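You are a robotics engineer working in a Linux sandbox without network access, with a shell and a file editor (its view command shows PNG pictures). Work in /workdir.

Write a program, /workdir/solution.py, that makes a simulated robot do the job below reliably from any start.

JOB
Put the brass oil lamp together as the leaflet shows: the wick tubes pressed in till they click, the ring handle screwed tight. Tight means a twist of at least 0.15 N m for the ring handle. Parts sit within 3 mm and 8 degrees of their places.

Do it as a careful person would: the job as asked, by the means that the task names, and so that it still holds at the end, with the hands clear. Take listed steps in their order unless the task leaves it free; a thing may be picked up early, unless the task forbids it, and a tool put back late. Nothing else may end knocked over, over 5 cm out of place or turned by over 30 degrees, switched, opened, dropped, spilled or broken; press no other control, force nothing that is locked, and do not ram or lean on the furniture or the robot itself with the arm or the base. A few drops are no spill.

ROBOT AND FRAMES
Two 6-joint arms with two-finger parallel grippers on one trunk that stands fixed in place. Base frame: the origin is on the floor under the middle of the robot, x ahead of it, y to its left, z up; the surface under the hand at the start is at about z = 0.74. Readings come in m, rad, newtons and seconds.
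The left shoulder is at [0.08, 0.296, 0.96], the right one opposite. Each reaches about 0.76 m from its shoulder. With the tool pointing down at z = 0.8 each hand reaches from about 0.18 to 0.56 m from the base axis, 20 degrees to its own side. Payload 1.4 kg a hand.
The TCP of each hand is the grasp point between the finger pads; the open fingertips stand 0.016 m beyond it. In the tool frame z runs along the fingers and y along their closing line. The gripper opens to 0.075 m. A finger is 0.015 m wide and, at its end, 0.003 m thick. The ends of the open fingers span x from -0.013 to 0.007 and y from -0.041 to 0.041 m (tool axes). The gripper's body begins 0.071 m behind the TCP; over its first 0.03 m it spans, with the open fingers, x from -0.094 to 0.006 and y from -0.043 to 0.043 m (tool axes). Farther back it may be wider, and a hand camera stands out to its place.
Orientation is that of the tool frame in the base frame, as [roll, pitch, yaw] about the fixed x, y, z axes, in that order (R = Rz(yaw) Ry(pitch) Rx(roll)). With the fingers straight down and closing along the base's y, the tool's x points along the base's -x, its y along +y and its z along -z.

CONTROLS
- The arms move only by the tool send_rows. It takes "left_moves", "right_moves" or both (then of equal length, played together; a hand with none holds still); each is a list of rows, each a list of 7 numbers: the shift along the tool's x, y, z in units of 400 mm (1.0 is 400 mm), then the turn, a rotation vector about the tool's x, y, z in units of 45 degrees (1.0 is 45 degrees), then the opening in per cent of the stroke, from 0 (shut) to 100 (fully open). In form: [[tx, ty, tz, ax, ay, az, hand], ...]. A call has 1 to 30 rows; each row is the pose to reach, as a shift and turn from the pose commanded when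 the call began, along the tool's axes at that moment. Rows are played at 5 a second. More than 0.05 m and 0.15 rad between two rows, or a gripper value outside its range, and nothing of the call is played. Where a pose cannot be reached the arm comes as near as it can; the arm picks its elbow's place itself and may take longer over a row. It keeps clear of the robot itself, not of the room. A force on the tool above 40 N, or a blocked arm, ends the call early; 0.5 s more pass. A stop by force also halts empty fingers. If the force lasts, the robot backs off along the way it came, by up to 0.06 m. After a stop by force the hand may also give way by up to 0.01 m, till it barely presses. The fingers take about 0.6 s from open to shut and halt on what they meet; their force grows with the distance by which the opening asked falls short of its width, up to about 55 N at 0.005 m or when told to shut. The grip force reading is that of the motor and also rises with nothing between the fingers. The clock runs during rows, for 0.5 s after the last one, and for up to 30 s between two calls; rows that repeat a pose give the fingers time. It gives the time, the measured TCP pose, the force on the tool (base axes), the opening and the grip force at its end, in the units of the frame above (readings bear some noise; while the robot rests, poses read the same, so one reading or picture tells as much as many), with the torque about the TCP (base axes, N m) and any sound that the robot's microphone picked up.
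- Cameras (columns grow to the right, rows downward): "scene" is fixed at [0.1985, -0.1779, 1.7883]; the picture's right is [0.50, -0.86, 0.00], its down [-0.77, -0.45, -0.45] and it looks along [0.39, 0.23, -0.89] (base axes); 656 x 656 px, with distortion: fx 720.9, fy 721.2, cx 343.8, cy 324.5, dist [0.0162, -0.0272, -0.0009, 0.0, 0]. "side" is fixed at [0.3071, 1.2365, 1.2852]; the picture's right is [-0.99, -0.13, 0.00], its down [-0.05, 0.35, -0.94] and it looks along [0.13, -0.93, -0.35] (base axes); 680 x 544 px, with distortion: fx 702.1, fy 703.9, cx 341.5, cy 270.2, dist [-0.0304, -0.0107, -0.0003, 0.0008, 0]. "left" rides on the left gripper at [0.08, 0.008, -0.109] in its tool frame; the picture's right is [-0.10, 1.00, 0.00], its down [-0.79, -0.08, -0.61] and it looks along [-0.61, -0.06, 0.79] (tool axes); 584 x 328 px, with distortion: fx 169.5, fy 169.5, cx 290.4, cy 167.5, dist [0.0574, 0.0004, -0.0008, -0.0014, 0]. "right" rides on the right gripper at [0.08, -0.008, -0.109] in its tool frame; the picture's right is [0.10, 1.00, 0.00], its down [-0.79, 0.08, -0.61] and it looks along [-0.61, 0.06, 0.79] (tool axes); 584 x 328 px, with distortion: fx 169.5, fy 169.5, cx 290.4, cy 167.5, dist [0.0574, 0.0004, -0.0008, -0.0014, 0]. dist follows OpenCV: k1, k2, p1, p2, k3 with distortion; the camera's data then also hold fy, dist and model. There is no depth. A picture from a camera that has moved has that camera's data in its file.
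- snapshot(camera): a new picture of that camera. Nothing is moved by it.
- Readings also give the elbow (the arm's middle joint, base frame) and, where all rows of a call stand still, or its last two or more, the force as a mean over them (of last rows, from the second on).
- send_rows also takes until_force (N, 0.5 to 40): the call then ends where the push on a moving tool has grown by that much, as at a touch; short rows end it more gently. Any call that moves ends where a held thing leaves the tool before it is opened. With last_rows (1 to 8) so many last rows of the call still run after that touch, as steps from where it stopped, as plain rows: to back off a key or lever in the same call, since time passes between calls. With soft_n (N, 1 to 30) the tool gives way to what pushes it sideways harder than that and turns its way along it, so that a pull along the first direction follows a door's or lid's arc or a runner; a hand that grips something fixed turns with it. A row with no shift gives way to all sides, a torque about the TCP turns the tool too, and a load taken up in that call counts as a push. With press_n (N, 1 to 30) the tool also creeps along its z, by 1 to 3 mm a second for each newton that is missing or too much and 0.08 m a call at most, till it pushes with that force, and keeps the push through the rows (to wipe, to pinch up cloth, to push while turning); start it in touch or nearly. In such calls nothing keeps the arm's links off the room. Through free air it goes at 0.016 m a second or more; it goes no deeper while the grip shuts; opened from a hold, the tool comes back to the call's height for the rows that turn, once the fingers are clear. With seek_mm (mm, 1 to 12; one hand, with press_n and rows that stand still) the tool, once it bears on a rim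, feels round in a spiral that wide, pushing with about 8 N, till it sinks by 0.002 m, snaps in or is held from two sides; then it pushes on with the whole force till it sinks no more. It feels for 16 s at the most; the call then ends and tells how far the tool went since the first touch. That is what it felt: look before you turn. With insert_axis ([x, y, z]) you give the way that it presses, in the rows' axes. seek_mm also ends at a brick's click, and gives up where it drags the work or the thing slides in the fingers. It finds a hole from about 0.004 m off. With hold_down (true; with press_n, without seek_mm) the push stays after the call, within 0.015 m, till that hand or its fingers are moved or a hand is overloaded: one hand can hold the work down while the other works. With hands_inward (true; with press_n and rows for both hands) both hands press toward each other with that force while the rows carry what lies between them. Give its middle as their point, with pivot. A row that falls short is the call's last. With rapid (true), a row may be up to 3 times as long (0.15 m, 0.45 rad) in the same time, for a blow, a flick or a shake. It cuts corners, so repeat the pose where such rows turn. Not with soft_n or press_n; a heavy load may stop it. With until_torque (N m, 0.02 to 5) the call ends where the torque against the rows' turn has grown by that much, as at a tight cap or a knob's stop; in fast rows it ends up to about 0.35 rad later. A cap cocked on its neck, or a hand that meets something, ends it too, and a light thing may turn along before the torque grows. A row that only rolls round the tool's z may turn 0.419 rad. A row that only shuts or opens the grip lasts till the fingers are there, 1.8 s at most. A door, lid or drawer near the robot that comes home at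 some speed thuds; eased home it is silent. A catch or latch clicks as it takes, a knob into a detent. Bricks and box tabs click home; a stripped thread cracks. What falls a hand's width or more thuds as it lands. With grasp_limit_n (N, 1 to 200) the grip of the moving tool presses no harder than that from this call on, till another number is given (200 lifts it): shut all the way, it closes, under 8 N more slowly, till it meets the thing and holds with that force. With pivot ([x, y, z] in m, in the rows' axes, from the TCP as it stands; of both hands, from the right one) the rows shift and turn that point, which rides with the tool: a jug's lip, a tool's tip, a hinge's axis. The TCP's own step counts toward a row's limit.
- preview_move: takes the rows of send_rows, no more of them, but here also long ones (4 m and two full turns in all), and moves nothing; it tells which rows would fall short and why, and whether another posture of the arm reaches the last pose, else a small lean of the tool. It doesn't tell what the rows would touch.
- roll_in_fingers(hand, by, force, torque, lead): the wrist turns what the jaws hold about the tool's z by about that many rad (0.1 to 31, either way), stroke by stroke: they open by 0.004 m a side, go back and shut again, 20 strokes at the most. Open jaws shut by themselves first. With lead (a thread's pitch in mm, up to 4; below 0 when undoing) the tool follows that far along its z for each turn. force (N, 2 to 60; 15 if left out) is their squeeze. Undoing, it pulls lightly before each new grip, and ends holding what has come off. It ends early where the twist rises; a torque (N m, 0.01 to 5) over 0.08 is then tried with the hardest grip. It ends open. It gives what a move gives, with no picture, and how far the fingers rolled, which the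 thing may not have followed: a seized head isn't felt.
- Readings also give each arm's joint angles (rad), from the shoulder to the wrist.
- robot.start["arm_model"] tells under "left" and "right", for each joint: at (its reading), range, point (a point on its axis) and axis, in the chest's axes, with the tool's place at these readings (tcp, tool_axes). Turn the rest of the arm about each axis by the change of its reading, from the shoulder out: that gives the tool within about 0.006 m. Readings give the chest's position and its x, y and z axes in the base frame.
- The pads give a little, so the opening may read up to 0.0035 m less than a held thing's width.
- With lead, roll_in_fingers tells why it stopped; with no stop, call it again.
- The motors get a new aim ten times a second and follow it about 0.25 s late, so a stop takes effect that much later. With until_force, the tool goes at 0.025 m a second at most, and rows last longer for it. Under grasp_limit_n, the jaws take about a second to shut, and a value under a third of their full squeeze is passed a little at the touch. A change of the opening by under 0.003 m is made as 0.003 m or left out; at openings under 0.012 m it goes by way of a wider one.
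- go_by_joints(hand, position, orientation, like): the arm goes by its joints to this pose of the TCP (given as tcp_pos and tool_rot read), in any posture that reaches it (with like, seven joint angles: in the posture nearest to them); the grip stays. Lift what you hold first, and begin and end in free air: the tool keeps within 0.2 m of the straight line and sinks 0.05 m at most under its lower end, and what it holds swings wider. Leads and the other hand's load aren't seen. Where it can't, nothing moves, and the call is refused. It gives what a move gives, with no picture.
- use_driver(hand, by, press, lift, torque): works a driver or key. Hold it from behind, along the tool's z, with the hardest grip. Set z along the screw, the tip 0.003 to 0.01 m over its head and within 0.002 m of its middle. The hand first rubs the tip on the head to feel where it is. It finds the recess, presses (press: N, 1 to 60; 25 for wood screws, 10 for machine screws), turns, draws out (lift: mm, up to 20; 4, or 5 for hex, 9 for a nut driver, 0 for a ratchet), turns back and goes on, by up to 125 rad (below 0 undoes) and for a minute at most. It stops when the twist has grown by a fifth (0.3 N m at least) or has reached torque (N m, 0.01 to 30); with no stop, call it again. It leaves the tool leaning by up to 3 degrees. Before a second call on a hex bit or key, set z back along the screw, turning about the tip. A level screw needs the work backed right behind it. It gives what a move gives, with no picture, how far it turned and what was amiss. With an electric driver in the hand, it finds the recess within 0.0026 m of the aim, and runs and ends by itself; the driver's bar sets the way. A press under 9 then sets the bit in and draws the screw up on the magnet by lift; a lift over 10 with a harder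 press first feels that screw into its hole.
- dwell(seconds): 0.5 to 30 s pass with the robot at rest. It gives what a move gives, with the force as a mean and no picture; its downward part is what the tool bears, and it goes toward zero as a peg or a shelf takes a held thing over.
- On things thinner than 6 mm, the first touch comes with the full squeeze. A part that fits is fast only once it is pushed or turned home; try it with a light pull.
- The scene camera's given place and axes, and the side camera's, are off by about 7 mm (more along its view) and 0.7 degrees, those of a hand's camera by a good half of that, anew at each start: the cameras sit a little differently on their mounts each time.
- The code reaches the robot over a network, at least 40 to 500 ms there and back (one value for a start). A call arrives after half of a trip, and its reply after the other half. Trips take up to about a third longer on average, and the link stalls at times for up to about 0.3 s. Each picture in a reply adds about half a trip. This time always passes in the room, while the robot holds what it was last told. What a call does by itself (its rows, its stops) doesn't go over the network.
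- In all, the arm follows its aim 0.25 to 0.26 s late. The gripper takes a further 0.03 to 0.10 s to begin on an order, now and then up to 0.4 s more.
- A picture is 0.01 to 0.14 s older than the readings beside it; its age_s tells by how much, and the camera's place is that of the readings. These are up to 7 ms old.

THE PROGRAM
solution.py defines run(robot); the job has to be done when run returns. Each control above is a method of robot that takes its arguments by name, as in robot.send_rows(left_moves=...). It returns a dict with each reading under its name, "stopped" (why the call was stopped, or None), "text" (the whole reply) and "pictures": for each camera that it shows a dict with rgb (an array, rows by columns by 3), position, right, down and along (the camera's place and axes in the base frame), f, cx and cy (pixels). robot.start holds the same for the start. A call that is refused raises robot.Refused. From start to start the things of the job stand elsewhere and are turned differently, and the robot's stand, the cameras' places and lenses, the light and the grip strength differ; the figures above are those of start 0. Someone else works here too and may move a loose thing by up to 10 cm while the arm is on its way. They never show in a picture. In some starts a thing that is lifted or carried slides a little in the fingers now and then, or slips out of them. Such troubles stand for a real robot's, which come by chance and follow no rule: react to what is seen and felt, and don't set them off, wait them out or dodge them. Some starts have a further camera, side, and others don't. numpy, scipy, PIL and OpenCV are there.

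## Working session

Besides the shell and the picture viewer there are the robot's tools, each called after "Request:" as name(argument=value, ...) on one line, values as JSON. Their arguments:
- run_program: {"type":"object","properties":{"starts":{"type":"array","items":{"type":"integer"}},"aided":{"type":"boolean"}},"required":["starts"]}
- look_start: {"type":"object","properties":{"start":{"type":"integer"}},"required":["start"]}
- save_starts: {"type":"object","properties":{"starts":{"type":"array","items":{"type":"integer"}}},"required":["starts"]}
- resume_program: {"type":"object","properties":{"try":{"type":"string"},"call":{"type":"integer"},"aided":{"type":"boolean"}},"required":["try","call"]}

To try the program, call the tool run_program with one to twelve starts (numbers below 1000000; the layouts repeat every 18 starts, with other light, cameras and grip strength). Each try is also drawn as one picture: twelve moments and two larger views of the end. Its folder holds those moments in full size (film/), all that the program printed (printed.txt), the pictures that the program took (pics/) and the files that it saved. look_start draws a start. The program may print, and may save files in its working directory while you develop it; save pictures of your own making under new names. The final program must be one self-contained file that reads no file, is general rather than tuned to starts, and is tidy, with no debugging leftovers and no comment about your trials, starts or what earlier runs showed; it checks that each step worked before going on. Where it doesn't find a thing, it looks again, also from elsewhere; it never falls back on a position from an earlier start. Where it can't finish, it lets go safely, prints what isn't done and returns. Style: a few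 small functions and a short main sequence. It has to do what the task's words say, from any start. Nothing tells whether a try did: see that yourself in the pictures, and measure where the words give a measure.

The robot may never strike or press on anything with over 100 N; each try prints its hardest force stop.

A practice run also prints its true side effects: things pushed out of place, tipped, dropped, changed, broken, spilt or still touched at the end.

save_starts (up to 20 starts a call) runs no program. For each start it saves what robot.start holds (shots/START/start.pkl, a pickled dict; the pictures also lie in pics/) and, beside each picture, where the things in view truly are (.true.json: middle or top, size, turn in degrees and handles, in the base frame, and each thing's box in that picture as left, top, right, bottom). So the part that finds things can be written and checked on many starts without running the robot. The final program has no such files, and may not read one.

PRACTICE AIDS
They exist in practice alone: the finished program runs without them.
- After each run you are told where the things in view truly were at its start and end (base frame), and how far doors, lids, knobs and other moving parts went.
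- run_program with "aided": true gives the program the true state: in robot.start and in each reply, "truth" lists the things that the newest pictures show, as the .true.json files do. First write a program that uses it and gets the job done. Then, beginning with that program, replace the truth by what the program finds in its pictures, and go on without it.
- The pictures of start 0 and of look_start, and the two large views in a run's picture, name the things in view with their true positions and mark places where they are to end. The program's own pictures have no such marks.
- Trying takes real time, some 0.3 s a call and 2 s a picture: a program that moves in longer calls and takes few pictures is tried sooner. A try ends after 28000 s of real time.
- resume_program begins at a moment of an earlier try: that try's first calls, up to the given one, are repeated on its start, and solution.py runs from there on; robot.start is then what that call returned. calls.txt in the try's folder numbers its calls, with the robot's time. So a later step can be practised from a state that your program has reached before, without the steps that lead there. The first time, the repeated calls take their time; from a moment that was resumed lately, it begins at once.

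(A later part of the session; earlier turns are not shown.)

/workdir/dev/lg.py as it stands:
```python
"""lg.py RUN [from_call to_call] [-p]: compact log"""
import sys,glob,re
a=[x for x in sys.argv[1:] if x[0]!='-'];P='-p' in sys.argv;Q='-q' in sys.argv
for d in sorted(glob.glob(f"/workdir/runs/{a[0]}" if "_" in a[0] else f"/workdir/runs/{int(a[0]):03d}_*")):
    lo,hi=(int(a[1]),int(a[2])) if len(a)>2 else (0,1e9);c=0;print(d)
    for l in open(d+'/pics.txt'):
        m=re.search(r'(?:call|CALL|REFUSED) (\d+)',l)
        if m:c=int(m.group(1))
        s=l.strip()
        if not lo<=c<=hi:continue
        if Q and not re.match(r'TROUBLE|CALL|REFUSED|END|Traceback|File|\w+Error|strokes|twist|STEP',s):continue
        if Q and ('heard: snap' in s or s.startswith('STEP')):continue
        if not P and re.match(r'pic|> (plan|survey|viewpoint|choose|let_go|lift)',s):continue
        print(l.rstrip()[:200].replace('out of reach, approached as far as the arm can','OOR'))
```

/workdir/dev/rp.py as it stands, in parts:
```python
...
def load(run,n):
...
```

```bash
cd /workdir/dev && python lg.py 037_start107 | grep -n "STEP\|TROUBLE\|= right\|= left\|set_aside" | cut -c1-140 | head -32; python - <<'EOF'
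import pickle,numpy as np
C=pickle.load(open('/workdir/runs/037_start107/calls.pkl','rb'));last=None
for c in C:
    t=[x['centre'] for x in c['r'].get('truth') or [] if x['name']=='wick tube']
    if t!=last and c['n']<215:print(c['n'],c['hand'],c['control'],np.round(c['r'][c['hand']+'_tcp_pos'],3),t)
    last=t
EOF
```

```text
2:STEP begin stem call 0 t 0 cpu 1
13:    = right (178, 7.5, 45, 45) 0 take [ 0.553 -0.003  0.916] z [ 0.55  0.33 -0.77] cpu 0.3
16:    TROUBLE the foot slipped out of the hand call 17
27:    = right (178, 7.5, 45, 45) 0 take [ 0.539 -0.01   0.916] z [ 0.58  0.29 -0.77] cpu 0.3
38:    = left (65, 28.5, 52, 52) 0 take [ 0.39  -0.123  0.811] z [ 0.41  0.13 -0.91] cpu 0.9
43: TROUBLE the stem slipped out of the hand call 74
63:    = left (178, 7.5, 45, 45) 0 take [0.309 0.019 0.917] z [ 0.22 -0.25 -0.94] cpu 0.6
78:    = right (35, 29, 52, 52) 0 take [ 0.395 -0.033  0.759] z [ 0.24  0.46 -0.86] cpu 0.5
93:STEP fit font call 183 t 312 cpu 39
100:    = left (53, 45.5, 68, 68) 0 take [0.448 0.198 0.803] z [ 0.26 -0.22 -0.94] cpu 0.5
111:STEP plug tube 1 call 213 t 365 cpu 45
118:    = left (20, 16.5, 34, 34) 0 take [ 0.44  -0.176  0.756] z [ 0.19 -0.61 -0.77] cpu 0.7
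133:STEP plug tube 2 call 255 t 456 cpu 52
145:   TROUBLE the tube 2 is not found call 261
168:   TROUBLE the tube 2 is not found call 295
191:   TROUBLE the tube 2 is not found call 328
214:   TROUBLE the tube 2 is not found call 361
237:   TROUBLE the tube 2 is not found call 394
260:   TROUBLE the tube 2 is not found call 427
283:   TROUBLE the tube 2 is not found call 460
284:STEP clear_hands call 460 t 870 cpu 113
1 right send_rows [ 0.241 -0.441  0.998] [[0.441, -0.047, 0.749], [0.446, -0.185, 0.749], [0.568, -0.293, 0.749]]
74 left go_by_joints [ 0.38  -0.094  0.904] [[0.801, 0.329, 0.749], [0.446, -0.185, 0.749], [0.568, -0.293, 0.749]]
75 left send_rows [0.244 0.443 0.999] [[1.038, 0.334, 0.009], [0.446, -0.185, 0.749], [0.568, -0.293, 0.749]]
```

```bash
cd /workdir; wc -l src/*.py; ls runs | tail -30
```

```text
  126 src/0_geometry.py
  149 src/1_shapes.py
  191 src/2_vision.py
  209 src/3_filter.py
  188 src/4_finding.py
  190 src/5_arm.py
  150 src/6_plan.py
  424 src/7_job.py
 1627 total
034_start10
034_start11
034_start12
034_start13
034_start14
034_start15
034_start3
035_start16
035_start17
036_start1
036_start16
036_start2
036_start4
036_start5
036_start6
036_start7
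036_start8
036_start9
037_start100
037_start101
037_start102
037_start103
037_start104
037_start105
037_start106
037_start107
037_start108
037_start109
037_start110
037_start111
```

```bash
cd /workdir; cat src/7_job.py
```

```text
# ---------------------------------------------------------------- looking, taking and setting down

def overview(belief, arms):
    """Find all things: with the scene camera, and what that does not show with the hands' cameras."""
    for arm in arms.values():
        arm.park()
    loose = [name for name in PARTS if name in belief.parts and belief.parent[name] is None]
    for name in loose:
        belief.loosen(name, doubt(belief, name, belief[name], 3, 3))
    verdicts = arm.look("scene")
    for name in [name for name in loose if verdicts[name] < 0]:
        if name == "foot" and mounted(belief, "stem"):
            find_lamp(belief, arm.picture)
        else:
            belief.lose(name)
    survey(belief, "scene", arm.picture, THINGS)
    belief.table = belief.table or table_room(belief, arm.picture)
    for arm in arms.values():
        arm.look()
    for bearing, hand in product((-0.7, 0, -0.35, 0.4), SIDE):
        if not {*PARTS} <= {*belief.parts}:
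            belief.unknown = [UNSEEN]
            arms[hand].go_over(mount(hand) @ spin(2, bearing * SIDE[hand]) @ shift(0.27, 0, 0) @ DOWN, 0.04)
            arms[hand].look()
            survey(belief, hand, arms[hand].picture, THINGS)
            arms[hand].park()
    belief.unknown = []


def call_up(arms, hand, opening):
    """The arm that is to work, the other one being out of its way."""
    arms[PARTNER[hand]].park()
    arms[hand].opening = opening
    return arms[hand]


def inspect(belief, arms, name, slope):
    """Bring the nearer hand's camera close to a part, so that it looks down by about that slope."""
    point = middle(name, belief[name])
    arm = call_up(arms, min(SIDE, key=lambda hand: norm(point - mount(hand)[:3, 3])), 0)
    posture = viewpoint(belief, arm.hand, point, lambda line: 1 - 3 * (line[:, 2] + slope) ** 2,
                        [belief.joints[PARTNER[arm.hand]]], [name], max(2.4 * shape_of(name).radius, 0.12))
    if posture is None:
        raise Trouble(f"no hand gets a view of the {name}")
    arm.travel(posture)
    return arm


def refind(belief, arm, name):
    """Search for a loose part afresh, near where it was thought to be."""
    last = belief[name]
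    belief.parts.remove(name)
    arm.look()
    survey(belief, arm.hand, arm.picture, [name], last)
    if name not in belief.parts:
        belief.lose(name)
        raise Trouble(f"the {name} is not where it was seen")


def sliding(belief, name):
    """How a part may have moved: a held one in the pads, a mounted one round its axis, a loose one on the table."""
    if belief.parent[name] in SIDE:
        return adjoint(inv(belief.local[name])) @ spread(1, 0.2, 1, 0.3, 2, 0.3) + spread(0, 0, 0, 0, 0, 2)
    return spread(0.2, 0.2, 0.2, 0.2, 0.2, 2) if belief.parent[name] else doubt(belief, name, belief[name], 1, 2)


def missing(belief, watchers, names):
    """Look till these parts are seen, each time allowing that they have moved more. Returns those that aren't."""
    for allowance in (0.5, 3, 8):
        for name in names:
            belief.loosen(name, allowance * sliding(belief, name))
        verdicts = [arm.look() for arm in watchers]
        names = [name for name in names if sum(verdict[name] for verdict in verdicts) < 0]
        if not names or allowance > 1 and not all(belief.parent[name] for name in names):
            break  # a loose part that isn't near may be anywhere
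    return names


def confirm(belief, watchers, *names):
    for name in missing(belief, watchers, names):
        raise Trouble(f"the {name} is not where it should be")


def take(belief, arms, name, targets, rise):
    """Look closely at a part and pick it up, if it can be so that it can come down on one of the targets."""
    if name not in belief.parts:
        raise Trouble(f"the {name} is not found")
    for _ in range(2):
        before = middle(name, belief[name])
        refind(belief, inspect(belief, arms, name, 0.75), name)
        if norm(middle(name, belief[name]) - before) < 0.04:
            break
    hand, hold, T = plan(belief, name, targets, rise)
    arm, tool = call_up(arms, hand, hold.opening / 1000), inv(belief[name]) @ T
    early = 0.004 * (T[2, 3] < TABLE + 0.025)
    arm.go_over(T, HOVER)
    for attempt in range(3):
        confirm(belief, [arm], name)
        miss = (arm.pose - belief[name] @ tool)[:3, 3]
        if attempt == 2 or norm(miss[:2]) < 0.003 and -0.0025 < miss[2] < 0.002 + early:
            break
        arm.approach(belief[name] @ tool, 0.04, 0.0025, early=early)
    if not -4 < 1000 * arm.grip(0) - hold.width < 4 + hold.skew / 3:
        arm.grip(hold.opening / 1000)
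        raise Trouble(f"the fingers did not get the {name}")
    lift(belief, arm, name, hold)
    return arm, hold


def lift(belief, arm, name, hold):
    """Take in that the fingers have a part between them and bear it, and lift it."""
    belief.attach(name, arm.hand)
    belief.loosen(name, adjoint(inv(belief.local[name])) @ spread(0.7, 3, 0.7, 3, 3, 3) * (1 + hold.skew / 20))
    for z in [0] if hold.skew else [-20, 20]:
        belief.constrain(name, arm.hand, np.array([0, 0, hold.height + z]) / 1000, np.array([0, 1, 0]), 0, 0.0004)
    mass, centre = WEIGHTS[kind(name)]
    arm.held_width, arm.taken_from, T = belief.width[arm.hand], belief[name], arm.pose
    belief.load[arm.hand] = mass, apply(belief.local[name], np.array([[0, 0, centre / 1000]]))[0]
    arm.slide(raised(T, HOVER))
    arm.look()


def let_go(belief, arm, name, parent, opening, rise):
    """Hand the weight over, open the fingers and lift them away."""
    q, (mass, centre) = arm.joints, belief.load[arm.hand]
    for share in (0.5, 0):
        belief.load[arm.hand] = share * mass, centre
        arm.goto(arm.command(q))
    arm.trim, arm.pull = np.zeros((2, 6))
    arm.relax()
    belief.attach(name, parent)
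    arm.grip(opening)
    arm.rise(rise)


def set_down(belief, arm, name, T, opening):
    """Bring the tool to a pose at which the held part rests on the table, and leave it there."""
    arm.go_over(T, HOVER)
    belief.loosen(name, sliding(belief, name))
    arm.look()
    T = raised(T, TABLE - lowest(name, T @ belief.local[name]))
    arm.approach(raised(T, 0.015), 0.03, 0.008)
    arm.slide(raised(T, -0.003), 0.005)
    let_go(belief, arm, name, None, opening, HOVER)
    T = settled(name, belief[name])
    belief.put(name, T, doubt(belief, name, T, 8, 8))
    if arm.look()[name] < 0:
        refind(belief, arm, name)


def set_aside(belief, arm, name):
    opening = min(arm.held_width + 0.02, 0.075)
    set_down(belief, arm, name, choose_aside(belief, arm.hand, name, arm.taken_from, opening), opening)


def bring(belief, arms, name, targets, rise):
    """Pick a part up so that it can come down on one of the targets, by way of a better place if need be.
    Returns the arm, the tool's pose at the target and the opening for letting go."""
    for attempt in range(4):
        arm, hold = take(belief, arms, name, targets, rise)
        score, T = best_turn(belief, arm.hand, targets, inv(belief.local[name]), rise, releasing(hold), belief.solids())
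        if score > -1.2 - attempt and not hold.skew:
            return arm, T, hold.release / 1000
        set_aside(belief, arm, name)
    raise Trouble(f"no hold brings the {name} to its place")


# ---------------------------------------------------------------- the steps of the job

Seat = namedtuple("Seat", "parent pose depth")  # on what and where a part sits, and how far it slides down to there
ROD = 0.194
SEATS = {"stem": 0.035, "font": 0.105, "cover": 0.161, "ring": 0.191}  # heights on the foot; the ring's before screwing
SCREWED = 0.186


def tool_for(belief, name, part, like):
    """The tool's pose that has the held part at `part`, turned about its axis so as to be nearest to `like`."""
    M = inv(part) @ like @ belief.local[name]
    return part @ spin(2, np.arctan2(M[1, 0] - M[0, 1], M[0, 0] + M[1, 1])) @ inv(belief.local[name])


def stand_foot(belief, arms):
    """Clear a spot that both hands reach, and stand the foot there."""
    belief.spot = choose_spot(belief)
    for name in PARTS[1:]:
        if name in belief.parts and elbow_room(belief, name, belief.spot) < 0:
            set_aside(belief, take(belief, arms, name, belief[name], HOVER)[0], name)
    if "foot" not in belief.parts or norm(belief["foot"][:3, 3] - belief.spot) > 0.02:
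        arm, T, opening = bring(belief, arms, "foot", shift(*belief.spot), HOVER)
        set_down(belief, arm, "foot", T, opening)
    belief.spot = belief["foot"][:3, 3]
    if max(screwing_leeway(belief, hand, belief.spot) for hand in SIDE) < 0.04:
        raise Trouble("the foot stands out of reach")


def mounted(belief, name):
    return name in belief.parts and belief.parent[name] in PARTS


def free_seats(belief, name):
    if name not in TUBES:
        return [Seat("foot", shift(0, 0, SEATS[name]), ROD - SEATS[name])]
    taken = [belief.local[tube][:3, 3] for tube in TUBES if mounted(belief, tube)]
    return [Seat("font", socket @ shift(0, 0, -0.01), 0.01) for socket in SOCKETS
            if all(norm(socket[:3, 3] - place) > 0.03 for place in taken)]


def offset(belief, name, seat):
    return (inv(seat.pose) @ belief.relation(name, seat.parent)[0])[:3, 3]


def over(belief, arm, seat, height):
    """The tool's pose that has the held part that high over a seat."""
    return raised(tool_for(belief, belief.held(arm.hand), belief[seat.parent] @ seat.pose, arm.pose), height)


def watch(belief, arms, arm, seat):
    """Bring the free hand's camera to where it sees what the working hand's camera can't judge."""
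    helper, T = arms[PARTNER[arm.hand]], over(belief, arm, seat, seat.depth)
    across = np.cross(T[:3, 1], [0, 0, 1]) / norm(T[:2, 1])
    postures = np.r_[arm.column(T, 0.003, -seat.depth)[::3], arm.column(T, 0.03)[::2]]
    posture = viewpoint(belief, helper.hand, raised(belief[seat.parent] @ seat.pose, seat.depth)[:3, 3],
                        lambda line: (1 - (line @ across) ** 2) * (1 - line[:, 2] ** 2), postures, [], 0.12)
    if posture is not None:
        helper.opening = 0
        helper.travel(posture)
    return [arm, helper]


def enter(belief, watchers, name, seat):
    """Centre the held part over the rod or socket and lower it; till it is seen to go on, aim a little aside."""
    arm, depth = watchers[0], seat.depth
    belief.loosen(name, sliding(belief, name))
    for side, aside in enumerate((0, 0.001, 0.0015, 0.0015)):
        aim = seat._replace(pose=seat.pose @ spin(2, 2.1 * side) @ shift(aside, 0, 0))
        for attempt in range(4):
            confirm(belief, watchers, name, seat.parent)
            if attempt == 3 or attempt and norm(offset(belief, name, aim)[:2]) < 0.001:
                break
            T = over(belief, arm, aim, depth + (0.005 if attempt else 0.009))
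            arm.approach(T, 0.021, 0.0008, belief.local[name][:3, 3])
        arm.slide(over(belief, arm, aim, max(depth - 0.012, -0.006)), 0.004)
        missing(belief, watchers[1:], [name])
        x, y, z = offset(belief, name, seat)
        print("   entered", offset(belief, name, seat) * 1000, depth, file=open("pics.txt", "a"))#DEV
        if z < max(0.002, depth - 0.004, min(0.8 * depth, 0.008)) and np.hypot(x, y) < 0.0035:
            return
        arm.slide(over(belief, arm, aim, depth + 0.02))
    arm.rise(0.03)
    raise Trouble(f"the {name} does not go on")


def lower(belief, arm, name, seat):
    """Slide the held part down to its seat."""
    for height in np.arange(-0.006, offset(belief, name, seat)[2] - 0.007, 0.03)[::-1]:
        arm.slide(over(belief, arm, seat, height), 0.008)
        if offset(belief, name, seat)[2] > height + 0.015:
            arm.slide(over(belief, arm, seat, seat.depth + 0.02))
            raise Trouble(f"the {name} sticks")


def check_seated(belief, watchers, name, seat, turn):
    belief.add(name, seat.pose @ spin(2, turn), spread(0.4, 0.4, 3, 0.7, 0.7, 6), seat.parent)
    if missing(belief, watchers, [name]) or offset(belief, name, seat)[2] > (0.008 if name in TUBES else 0.004):
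        belief.lose(name)
        raise Trouble(f"the {name} does not sit in its place")
    print("   seated", offset(belief, name, seat) * 1000, file=open("pics.txt", "a"))#DEV
    belief.constrain(name, seat.parent, np.zeros(3), np.array([0, 0, 1]), seat.pose[2, 3], 0.0004)


def sits(belief, arms, name, seat):
    """Look from the side whether a part that was lost is in this seat, turned any way."""
    perhaps, L = name + " perhaps", spread(1.5, 1.5, 3, 1, 1, 10)
    belief.add(perhaps, seat.pose, L, seat.parent)
    try:
        arm = inspect(belief, arms, perhaps, 0.4)
    finally:
        belief.parts.remove(perhaps)
    arm.look()
    T, hidden = belief[perhaps], belief.cover(arm.hand, arm.picture, name, "leaflet")
    score, U = best(matched(belief, name, arm.hand, arm.picture, T @ turn, L, hidden) for turn in TURNS[:18:2])
    print("   sits", score, file=open("pics.txt", "a"))#DEV
    if score > 0.62:
        check_seated(belief, [arm], name, seat, gap(T, U)[5])
    return score > 0.62


def fit(belief, arms, name):
    """Take a part, lead it onto the rod or into a socket, slide it down and leave it there."""
    seats = free_seats(belief, name)
    if mounted(belief, name) or name in belief.lost and any(sits(belief, arms, name, seat) for seat in seats):
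        return
    targets = np.array([belief[seat.parent] @ seat.pose for seat in seats])
    arm, T, opening = bring(belief, arms, name, targets, seats[0].depth + 0.03)
    seat = seats[norm((targets - T)[:, :3, 3], axis=1).argmin()]
    arm.go_over(T, seat.depth + 0.03)
    watchers = watch(belief, arms, arm, seat)
    enter(belief, watchers, name, seat)
    lower(belief, arm, name, seat)
    let_go(belief, arm, name, seat.parent, opening, seat.depth + 0.03)
    check_seated(belief, watchers, name, seat, gap(seat.pose, belief.local[name])[5])


def begin(belief, arms, name):
    if not mounted(belief, name):
        stand_foot(belief, arms)
    fit(belief, arms, name)


def push(belief, arm, tip):
    """Push down with a point of the tool, harder and harder, till just after something clicks."""
    touch, posture, floor = solve(mount(arm.hand), arm.sent), arm.joints, arm.pose[2, 3] - 0.012
    before = belief.clicks
    for force in range(4, 23, 3):
        lead, clicked = weight_torques(posture, (force / 9.81, tip))[1] / arm.STIFFNESS, belief.clicks > before
        arm.play([chain(mount(arm.hand), touch + lead)[6]] * 3)
        if clicked or arm.pose[2, 3] < floor:
            break
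    arm.follow([touch], 0.01)


def plug(belief, arms, name):
    """Stand a tube in a socket and press on its wick with the shut fingers till it clicks."""
    fit(belief, arms, name)
    if belief.clicks > TUBES.index(name):
        return
    tools = [shift(0, 0, 0.038) @ spin(1, rad(lean)) @ DOWN @ shift(0, 0, -0.016) for lean in (-10, -25)]
    options = [(*best_turn(belief, hand, belief[name], tool, 0.03, 0, belief.solids([name])), hand, k)
               for hand in SIDE for k, tool in enumerate(tools)]
    score, T, hand, _ = max(options, key=lambda option: option[0] - 0.3 * option[3])
    if score == -np.inf:
        raise Trouble(f"no hand can press the {name}")
    arm, tool, tip = call_up(arms, hand, 0), inv(belief[name]) @ T, np.array([0, 0, 0.016])
    arm.go_over(T, 0.03)
    for _ in range(2):
        confirm(belief, [arm], "font")
        arm.approach(raised(belief[name] @ tool, 0.005), 0.025, 0.001, tip)
    arm.slide(raised(belief[name] @ tool, -0.002), 0.004)
    push(belief, arm, tip)
    arm.rise(0.03)
    if belief.clicks <= TUBES.index(name):
        belief.lose(name)
        raise Trouble(f"the {name} did not click")


def tighten(arm):
    """Turn on in small steps. Returns whether the twist has become far more than the 0.15 N m asked for."""
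    twists = []
    while len(twists) < 3 or np.mean(twists[-3:]) < 0.42 and len(twists) < 35 and arm.joints[5] > -1.95:
        arm.roll(-0.02, 0.05)
        twists.append(arm.reply[arm.hand + "_moment"][2])
    print("   twist", twists, file=open("pics.txt", "a"))#DEV
    return np.mean(twists[-3:]) > 0.33


def wind(belief, arm, name):
    """Turn the ring by half turns, its loop flat between the fingers. Returns whether it has become tight."""
    for _ in range(14):
        if not 0.003 < arm.grip(0) < 0.011:
            return False
        tight = not arm.roll(min(-1.25 - arm.joints[5], 0), 0.07, until_torque=0.12) and tighten(arm)
        turn = np.arctan2(*(inv(belief["foot"]) @ arm.pose)[1::-1, 0])
        belief.put(name, shift(0, 0, SCREWED) @ spin(2, turn), spread(0.4, 0.4, 3, 0.7, 0.7, 4), "foot")
        if tight:
            return True
        arm.grip(0.075)
        arm.roll(np.pi * (arm.joints[5] < -1.12), 0.14)
    return False


def screw(belief, arms, name):
    """Stand the ring on the rod, screw it tight and see that it has come down on the cover."""
    fit(belief, arms, name)
    arm = call_up(arms, max(SIDE, key=lambda hand: screwing_leeway(belief, hand, belief["foot"][:3, 3])), 0.075)
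    turns = np.arctan2(*belief[name][1::-1, 0]) + np.array([0, np.pi])
    turn = turns[abs(belief.aim(arm.hand, screwing_pose(belief["foot"][:3, 3], turns))[:, 5] - 0.35).argmin()]
    arm.go_over(screwing_pose(belief["foot"][:3, 3], turn), 0.015)
    for _ in range(2):
        confirm(belief, [arm], "foot")
        arm.approach(screwing_pose(belief["foot"][:3, 3], turn), 0.015, 0.001, FLANGE[:3, 3] * [1, 0, 0])
    tight = wind(belief, arm, name)
    arm.relax()
    arm.grip(0.075)
    arm.rise(0.04)
    if not tight or missing(belief, [arm], [name]) or belief.local[name][2, 3] > SCREWED + 0.003:
        belief.lose(name)
        raise Trouble("the ring is not screwed tight")
    print("   strokes", belief.local[name][:3, 3], file=open("pics.txt", "a"))#DEV


def clear_hands(belief, arms):
    """Lay down what a hand holds, and take both hands out of the way."""
    for arm in sorted(arms.values(), key=lambda arm: (bool(belief.held(arm.hand)), RNG.random())):
        if name := belief.held(arm.hand):
            set_aside(belief, arm, name)
        elif arm.pose[2, 3] < TABLE + 0.1:
            arm.rise(HOVER)
        arm.park()


def persist(belief, arms, step, *names):
    """Do a step; after a mishap, look at everything again and start it anew. Returns whether it is done."""
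    for attempt in range(7):
        try:
            if attempt or belief.table is None:
                clear_hands(belief, arms)
                overview(belief, arms)
            step(belief, arms, *names)
            return True
        except Trouble as trouble:
            print(trouble)
    return False


def run(robot):
    belief = Belief(robot.start)
    arms = {hand: Arm(robot, belief, hand) for hand in SIDE}
    steps = {"stem": begin, "font": fit, **dict.fromkeys(TUBES, plug), "cover": fit, "ring": screw}
    for name in list(steps):
        if not persist(belief, arms, steps[name], name):
            break
        del steps[name]
    persist(belief, arms, clear_hands)
    print("Not done: " + ", ".join(steps) if steps else "The lamp is put together.")
```

```bash
cd /workdir; cat src/6_plan.py
```

```text
# ---------------------------------------------------------------- choosing holds, places and views

# Where on its axis a part is held and how thick it is there, the openings for taking and for letting go, the depths
# in the pads (all mm); the leans of the tool from the axis, the best lean, and how far askew the fingers close on a
# lying part (degrees). A hold that is askew only serves to bring the part nearer.
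Hold = namedtuple("Hold", "height width opening release depths leans liked skew", defaults=[0])
Grasp = namedtuple("Grasp", "hand hold pose")
ASLANT = [sign * (90 + tilt) for sign in (1, -1) for tilt in (-45, *range(-40, 41, 10), 45)]
STRETCHED = [sign * (90 + tilt) for sign in (1, -1) for tilt in (-48, -44, -40, 40, 44, 48)]
OVERTURNED = [sign * lean for sign in (1, -1) for lean in range(45, 181, 5)]
HOLDS = {  # the later ones serve where the earlier ones don't
    "foot": [Hold(178, 7.5, 45, 45, [0], range(-80, 81, 10), 0)],
    "stem": [Hold(65, 28.5, 52, 52, [5], range(-70, 56, 5), 25), Hold(35, 29, 52, 52, [7], ASLANT, 45),
             *(Hold(35, 29, 65, 65, [7], STRETCHED, 45, skew) for skew in (20, 40))],
    "font": [Hold(53, 45.5, 68, 68, [10], range(-65, 41, 5), 0), Hold(52, 45.5, 68, 68, [9], ASLANT, 0),
             Hold(27.5, 67, 75, 75, [9], OVERTURNED, 0)],
    "cover": [Hold(8, 48.5, 72, 72, [10, 12], range(-60, 41, 5), 0), Hold(5, 48.5, 72, 62, [8], OVERTURNED, 0)],
    "tube": [*(Hold(20, 16.5, opening, 34, [9, 11], ASLANT, 50) for opening in (34, 27)),
             *(Hold(18, 16.5, 38 + skew / 4, 50, [13], STRETCHED, 50, skew) for skew in (10, 20, 30, 40, 55, 70, 85))],
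    "ring": [Hold(10, 21.3, 38, 75, [7, 10], ASLANT, 60), Hold(12, 21.3, 31, 75, [7, 10], ASLANT, 60),
             Hold(40.5, 49, 68, 75, [10, 12], ASLANT, 60), Hold(9, 21.3, 44, 75, [11], STRETCHED, 60, 20),
             *(Hold(40.5, 49, 68, 75, [15], STRETCHED, 60, skew) for skew in (10, 25, 40, 55))],
}
WEIGHTS = {"foot": (1.2, 20), "stem": (0.12, 35), "font": (0.26, 28), "cover": (0.09, 10), "tube": (0.02, 16),
           "ring": (0.1, 25)}  # kg, and mm up the axis
TURNS = spin(2, rad(np.arange(0, 360, 10)))
HOVER = 0.05


def releasing(hold):
    """The openings that the fingers pass through as they let go."""
    return np.linspace(hold.width + 8, hold.release, 3) / 1000


def ease(belief, hand, poses, rise, width, solids):
    """How good each pose is to come down on from `rise` above; minus infinity where it can't be done."""
    q = belief.aim(hand, raised(poses[:, None], np.array([0, rise / 3, rise])))
    fit, score = leeway(q).min(1) > 0.05, np.full(len(poses), -np.inf)
    if fit.any():
        q = q[fit]
        room = (leeway(q) * np.cos(q[..., 4])).min(1)  # a wrist that is bent aside needs more room for each turn
        free = belief.clearance(hand, q, width, solids, partner=[]).min(1)
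        cost = 0.05 / room + 0.002 / np.clip(free + 0.002, 0.002, 0.02) + 0.02 * norm(q[:, 2] - belief.joints[hand], axis=1)
        score[fit] = np.where(free > 0, -cost, -np.inf)
    return score


def best_turn(belief, hand, frames, hold, rise, width, solids):
    """The score and pose of the best tool pose that has this hold on any of the frames, turned about its axis."""
    poses = (frames.reshape(-1, 1, 4, 4) @ TURNS @ hold).reshape(-1, 4, 4)
    score = ease(belief, hand, poses, rise, width, solids)
    return score.max(), poses[score.argmax()]


def plan(belief, name, targets, rise):
    """The hand, hold and tool pose to take a part with: if possible, so that it can come down on one of the targets."""
    part, solids, others, options = belief[name], belief.solids(), belief.solids([name]), []
    for rank, hold in enumerate(HOLDS[kind(name)]):
        spot = shift(0, 0, hold.height / 1000)
        centre = shift(*(part @ spot)[:3, 3])
        sources = centre @ spin(2, rad([*{hold.skew, -hold.skew}])) @ inv(centre) @ part
        for hand, lean, depth in product(SIDE, hold.leans, hold.depths):
            tool = spot @ spin(1, rad(lean)) @ DOWN @ shift(0.002, 0, -depth / 1000)
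            take, T = best_turn(belief, hand, sources, tool, HOVER, hold.opening / 1000, solids)
            if take > -np.inf:
                put = -2 if hold.skew else best_turn(belief, hand, targets, tool, rise, releasing(hold), others)[0]
                score = take + max(put, -2) - 0.15 * rank - abs(lean - hold.liked) / 150
                options.append((score, take, Grasp(hand, hold, T)))
        if any(take > -0.8 for _, take, _ in options):
            break
    if not options:
        raise Trouble(f"no hand can take the {name}")
    return best(options)[2]


def free_places(belief, radius, but):
    """Places on the table with that much room round them."""
    places, room = belief.table
    for T, size in belief.solids(but):
        room = np.minimum(room, distance(places, T, size * [1, 1, 3, 1]))
    return places[(room > radius) & (places[:, 0] > 0.265)]


def screwing_pose(place, turn):
    """The tool over a lamp that stands there: the last joint's axis is the lamp's, the fingers flank the loop."""
    return shift(place[..., 0], place[..., 1], TABLE + 0.215) @ spin(2, turn) @ DOWN @ shift(-FLANGE[0, 3], 0, 0)


def screwing_leeway(belief, hand, places):
    x, y = (places[..., k] - mount(hand)[k, 3] for k in (0, 1))
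    return leeway(belief.aim(hand, raised(screwing_pose(places, np.arctan2(y, x)), 0.015)))


def elbow_room(belief, name, places):
    """How much farther a part lies from each place than the hands need with the lamp standing there."""
    return norm((places - middle(name, belief[name]))[..., :2], axis=-1) - (0.145 if name == "font" else 0.115)


def choose_spot(belief):
    """Where to build the lamp: between the arms, near enough to screw from above, with few parts in the way."""
    places = free_places(belief, 0.08, PARTS)
    room = np.maximum(*(screwing_leeway(belief, hand, places) for hand in SIDE))
    if not (room > 0.08).any():
        raise Trouble("no room for the lamp")
    cost = np.interp(room, [0.07, 0.08, 0.17], [99, 0.5, 0]) + 40 * places[:, 1] ** 2 + 3 * abs(places[:, 0] - 0.33)
    for name in {*PARTS[1:]} & {*belief.parts}:
        cost += np.interp(elbow_room(belief, name, places), [-0.001, 0, 0.03], [0.9, 0.3, 0])
    if "foot" in belief.parts:
        cost -= 0.2 * (norm(places - belief["foot"][:3, 3], axis=1) < 0.01)
    return places[cost.argmin()]


def choose_aside(belief, hand, name, before, opening):
    """A tool pose that lays the held part down as it lay before, but in easy reach and out of the lamp's way.
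    A part that has fallen over is set as nearly upright as the hand can."""
    places = free_places(belief, 0.035 + {"foot": 0.057, "font": 0.07}.get(name, 0.03), [name])
    places, held = np.r_[[middle(name, before)], RNG.choice(places, 4000)], belief.local[name]
    fallen = name in ("font", "cover") and before[2, 2] < 0.95
    turn, pitch = np.r_[[[0, 0]], RNG.uniform([0, -2], [2 * np.pi, 2], (4000, 2))].T
    parts = spin(2, turn) @ before @ inv(held) @ spin(1, pitch * fallen) @ held
    parts = shift(*(places - middle(name, parts))[:, :2].T, TABLE - lowest(name, parts)) @ parts
    parts[0] = before
    reach = np.min([norm(places[:, :2] - mount(other)[:2, 3], axis=1) for other in SIDE], 0)
    score = (ease(belief, hand, raised(parts @ inv(held), 0.004), HOVER, opening, belief.solids())
             - 3 * abs(reach - 0.36) - 3 * fallen * np.arccos(np.clip(parts[:, 2, 2], -1, 1))
             - np.interp(norm((places - belief.spot)[:, :2], axis=1), [0.15, 0.18, 0.5], [2, 0, 0.3]))
    return parts[score.argmax()] @ inv(held)


def viewpoint(belief, hand, point, merit, partner, but, nearest):
    """A posture from which this hand's camera sees a point closely, beside its own fingers and along a line of high
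    merit. The other arm passes through the postures `partner`; in the first it must not hide the point."""
    bearing, height, roll, sideways, upward, far = RNG.uniform(
        [0, 0, -np.pi, -0.65, -0.2, nearest], [2 * np.pi, 1.2, np.pi, 0.65, 0.45, nearest + 0.23], (20000, 6)).T
    eyes = shift(*point) @ spin(2, bearing) @ spin(1, np.pi / 2 + height) @ shift(0, 0, -far)
    cameras = eyes @ spin(2, roll) @ spin(0, -upward) @ spin(1, sideways)
    q, other = belief.aim(hand, cameras @ inv(belief.local[hand + " camera"])), PARTNER[hand]
    score = merit(eyes[:, :3, 2]) / (far + 0.1) - 0.15 * norm(q - belief.joints[hand], axis=1)
    usable = np.flatnonzero((leeway(q) > 0.1) & ((upward > 0.28) | (abs(sideways) > 0.5)))
    centres, radii = arm_balls(belief.frames(other, partner[0]), hand_balls(belief.width[other]))
    solids, screens = belief.solids(), belief.solids(but)
    for k in usable[np.argsort(-score[usable])]:
        sight = np.linspace(point, eyes[k, :3, 3], 30)[2:]
        if ((norm(sight[:, None] - centres, axis=-1) - radii).min() > 0.002 and
                all(distance(sight[1:], *screen).min() > 0.002 for screen in screens) and
                belief.clearance(hand, q[k], belief.width[hand], solids, partner=partner) > 0.03):
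            return q[k]
    return None
```

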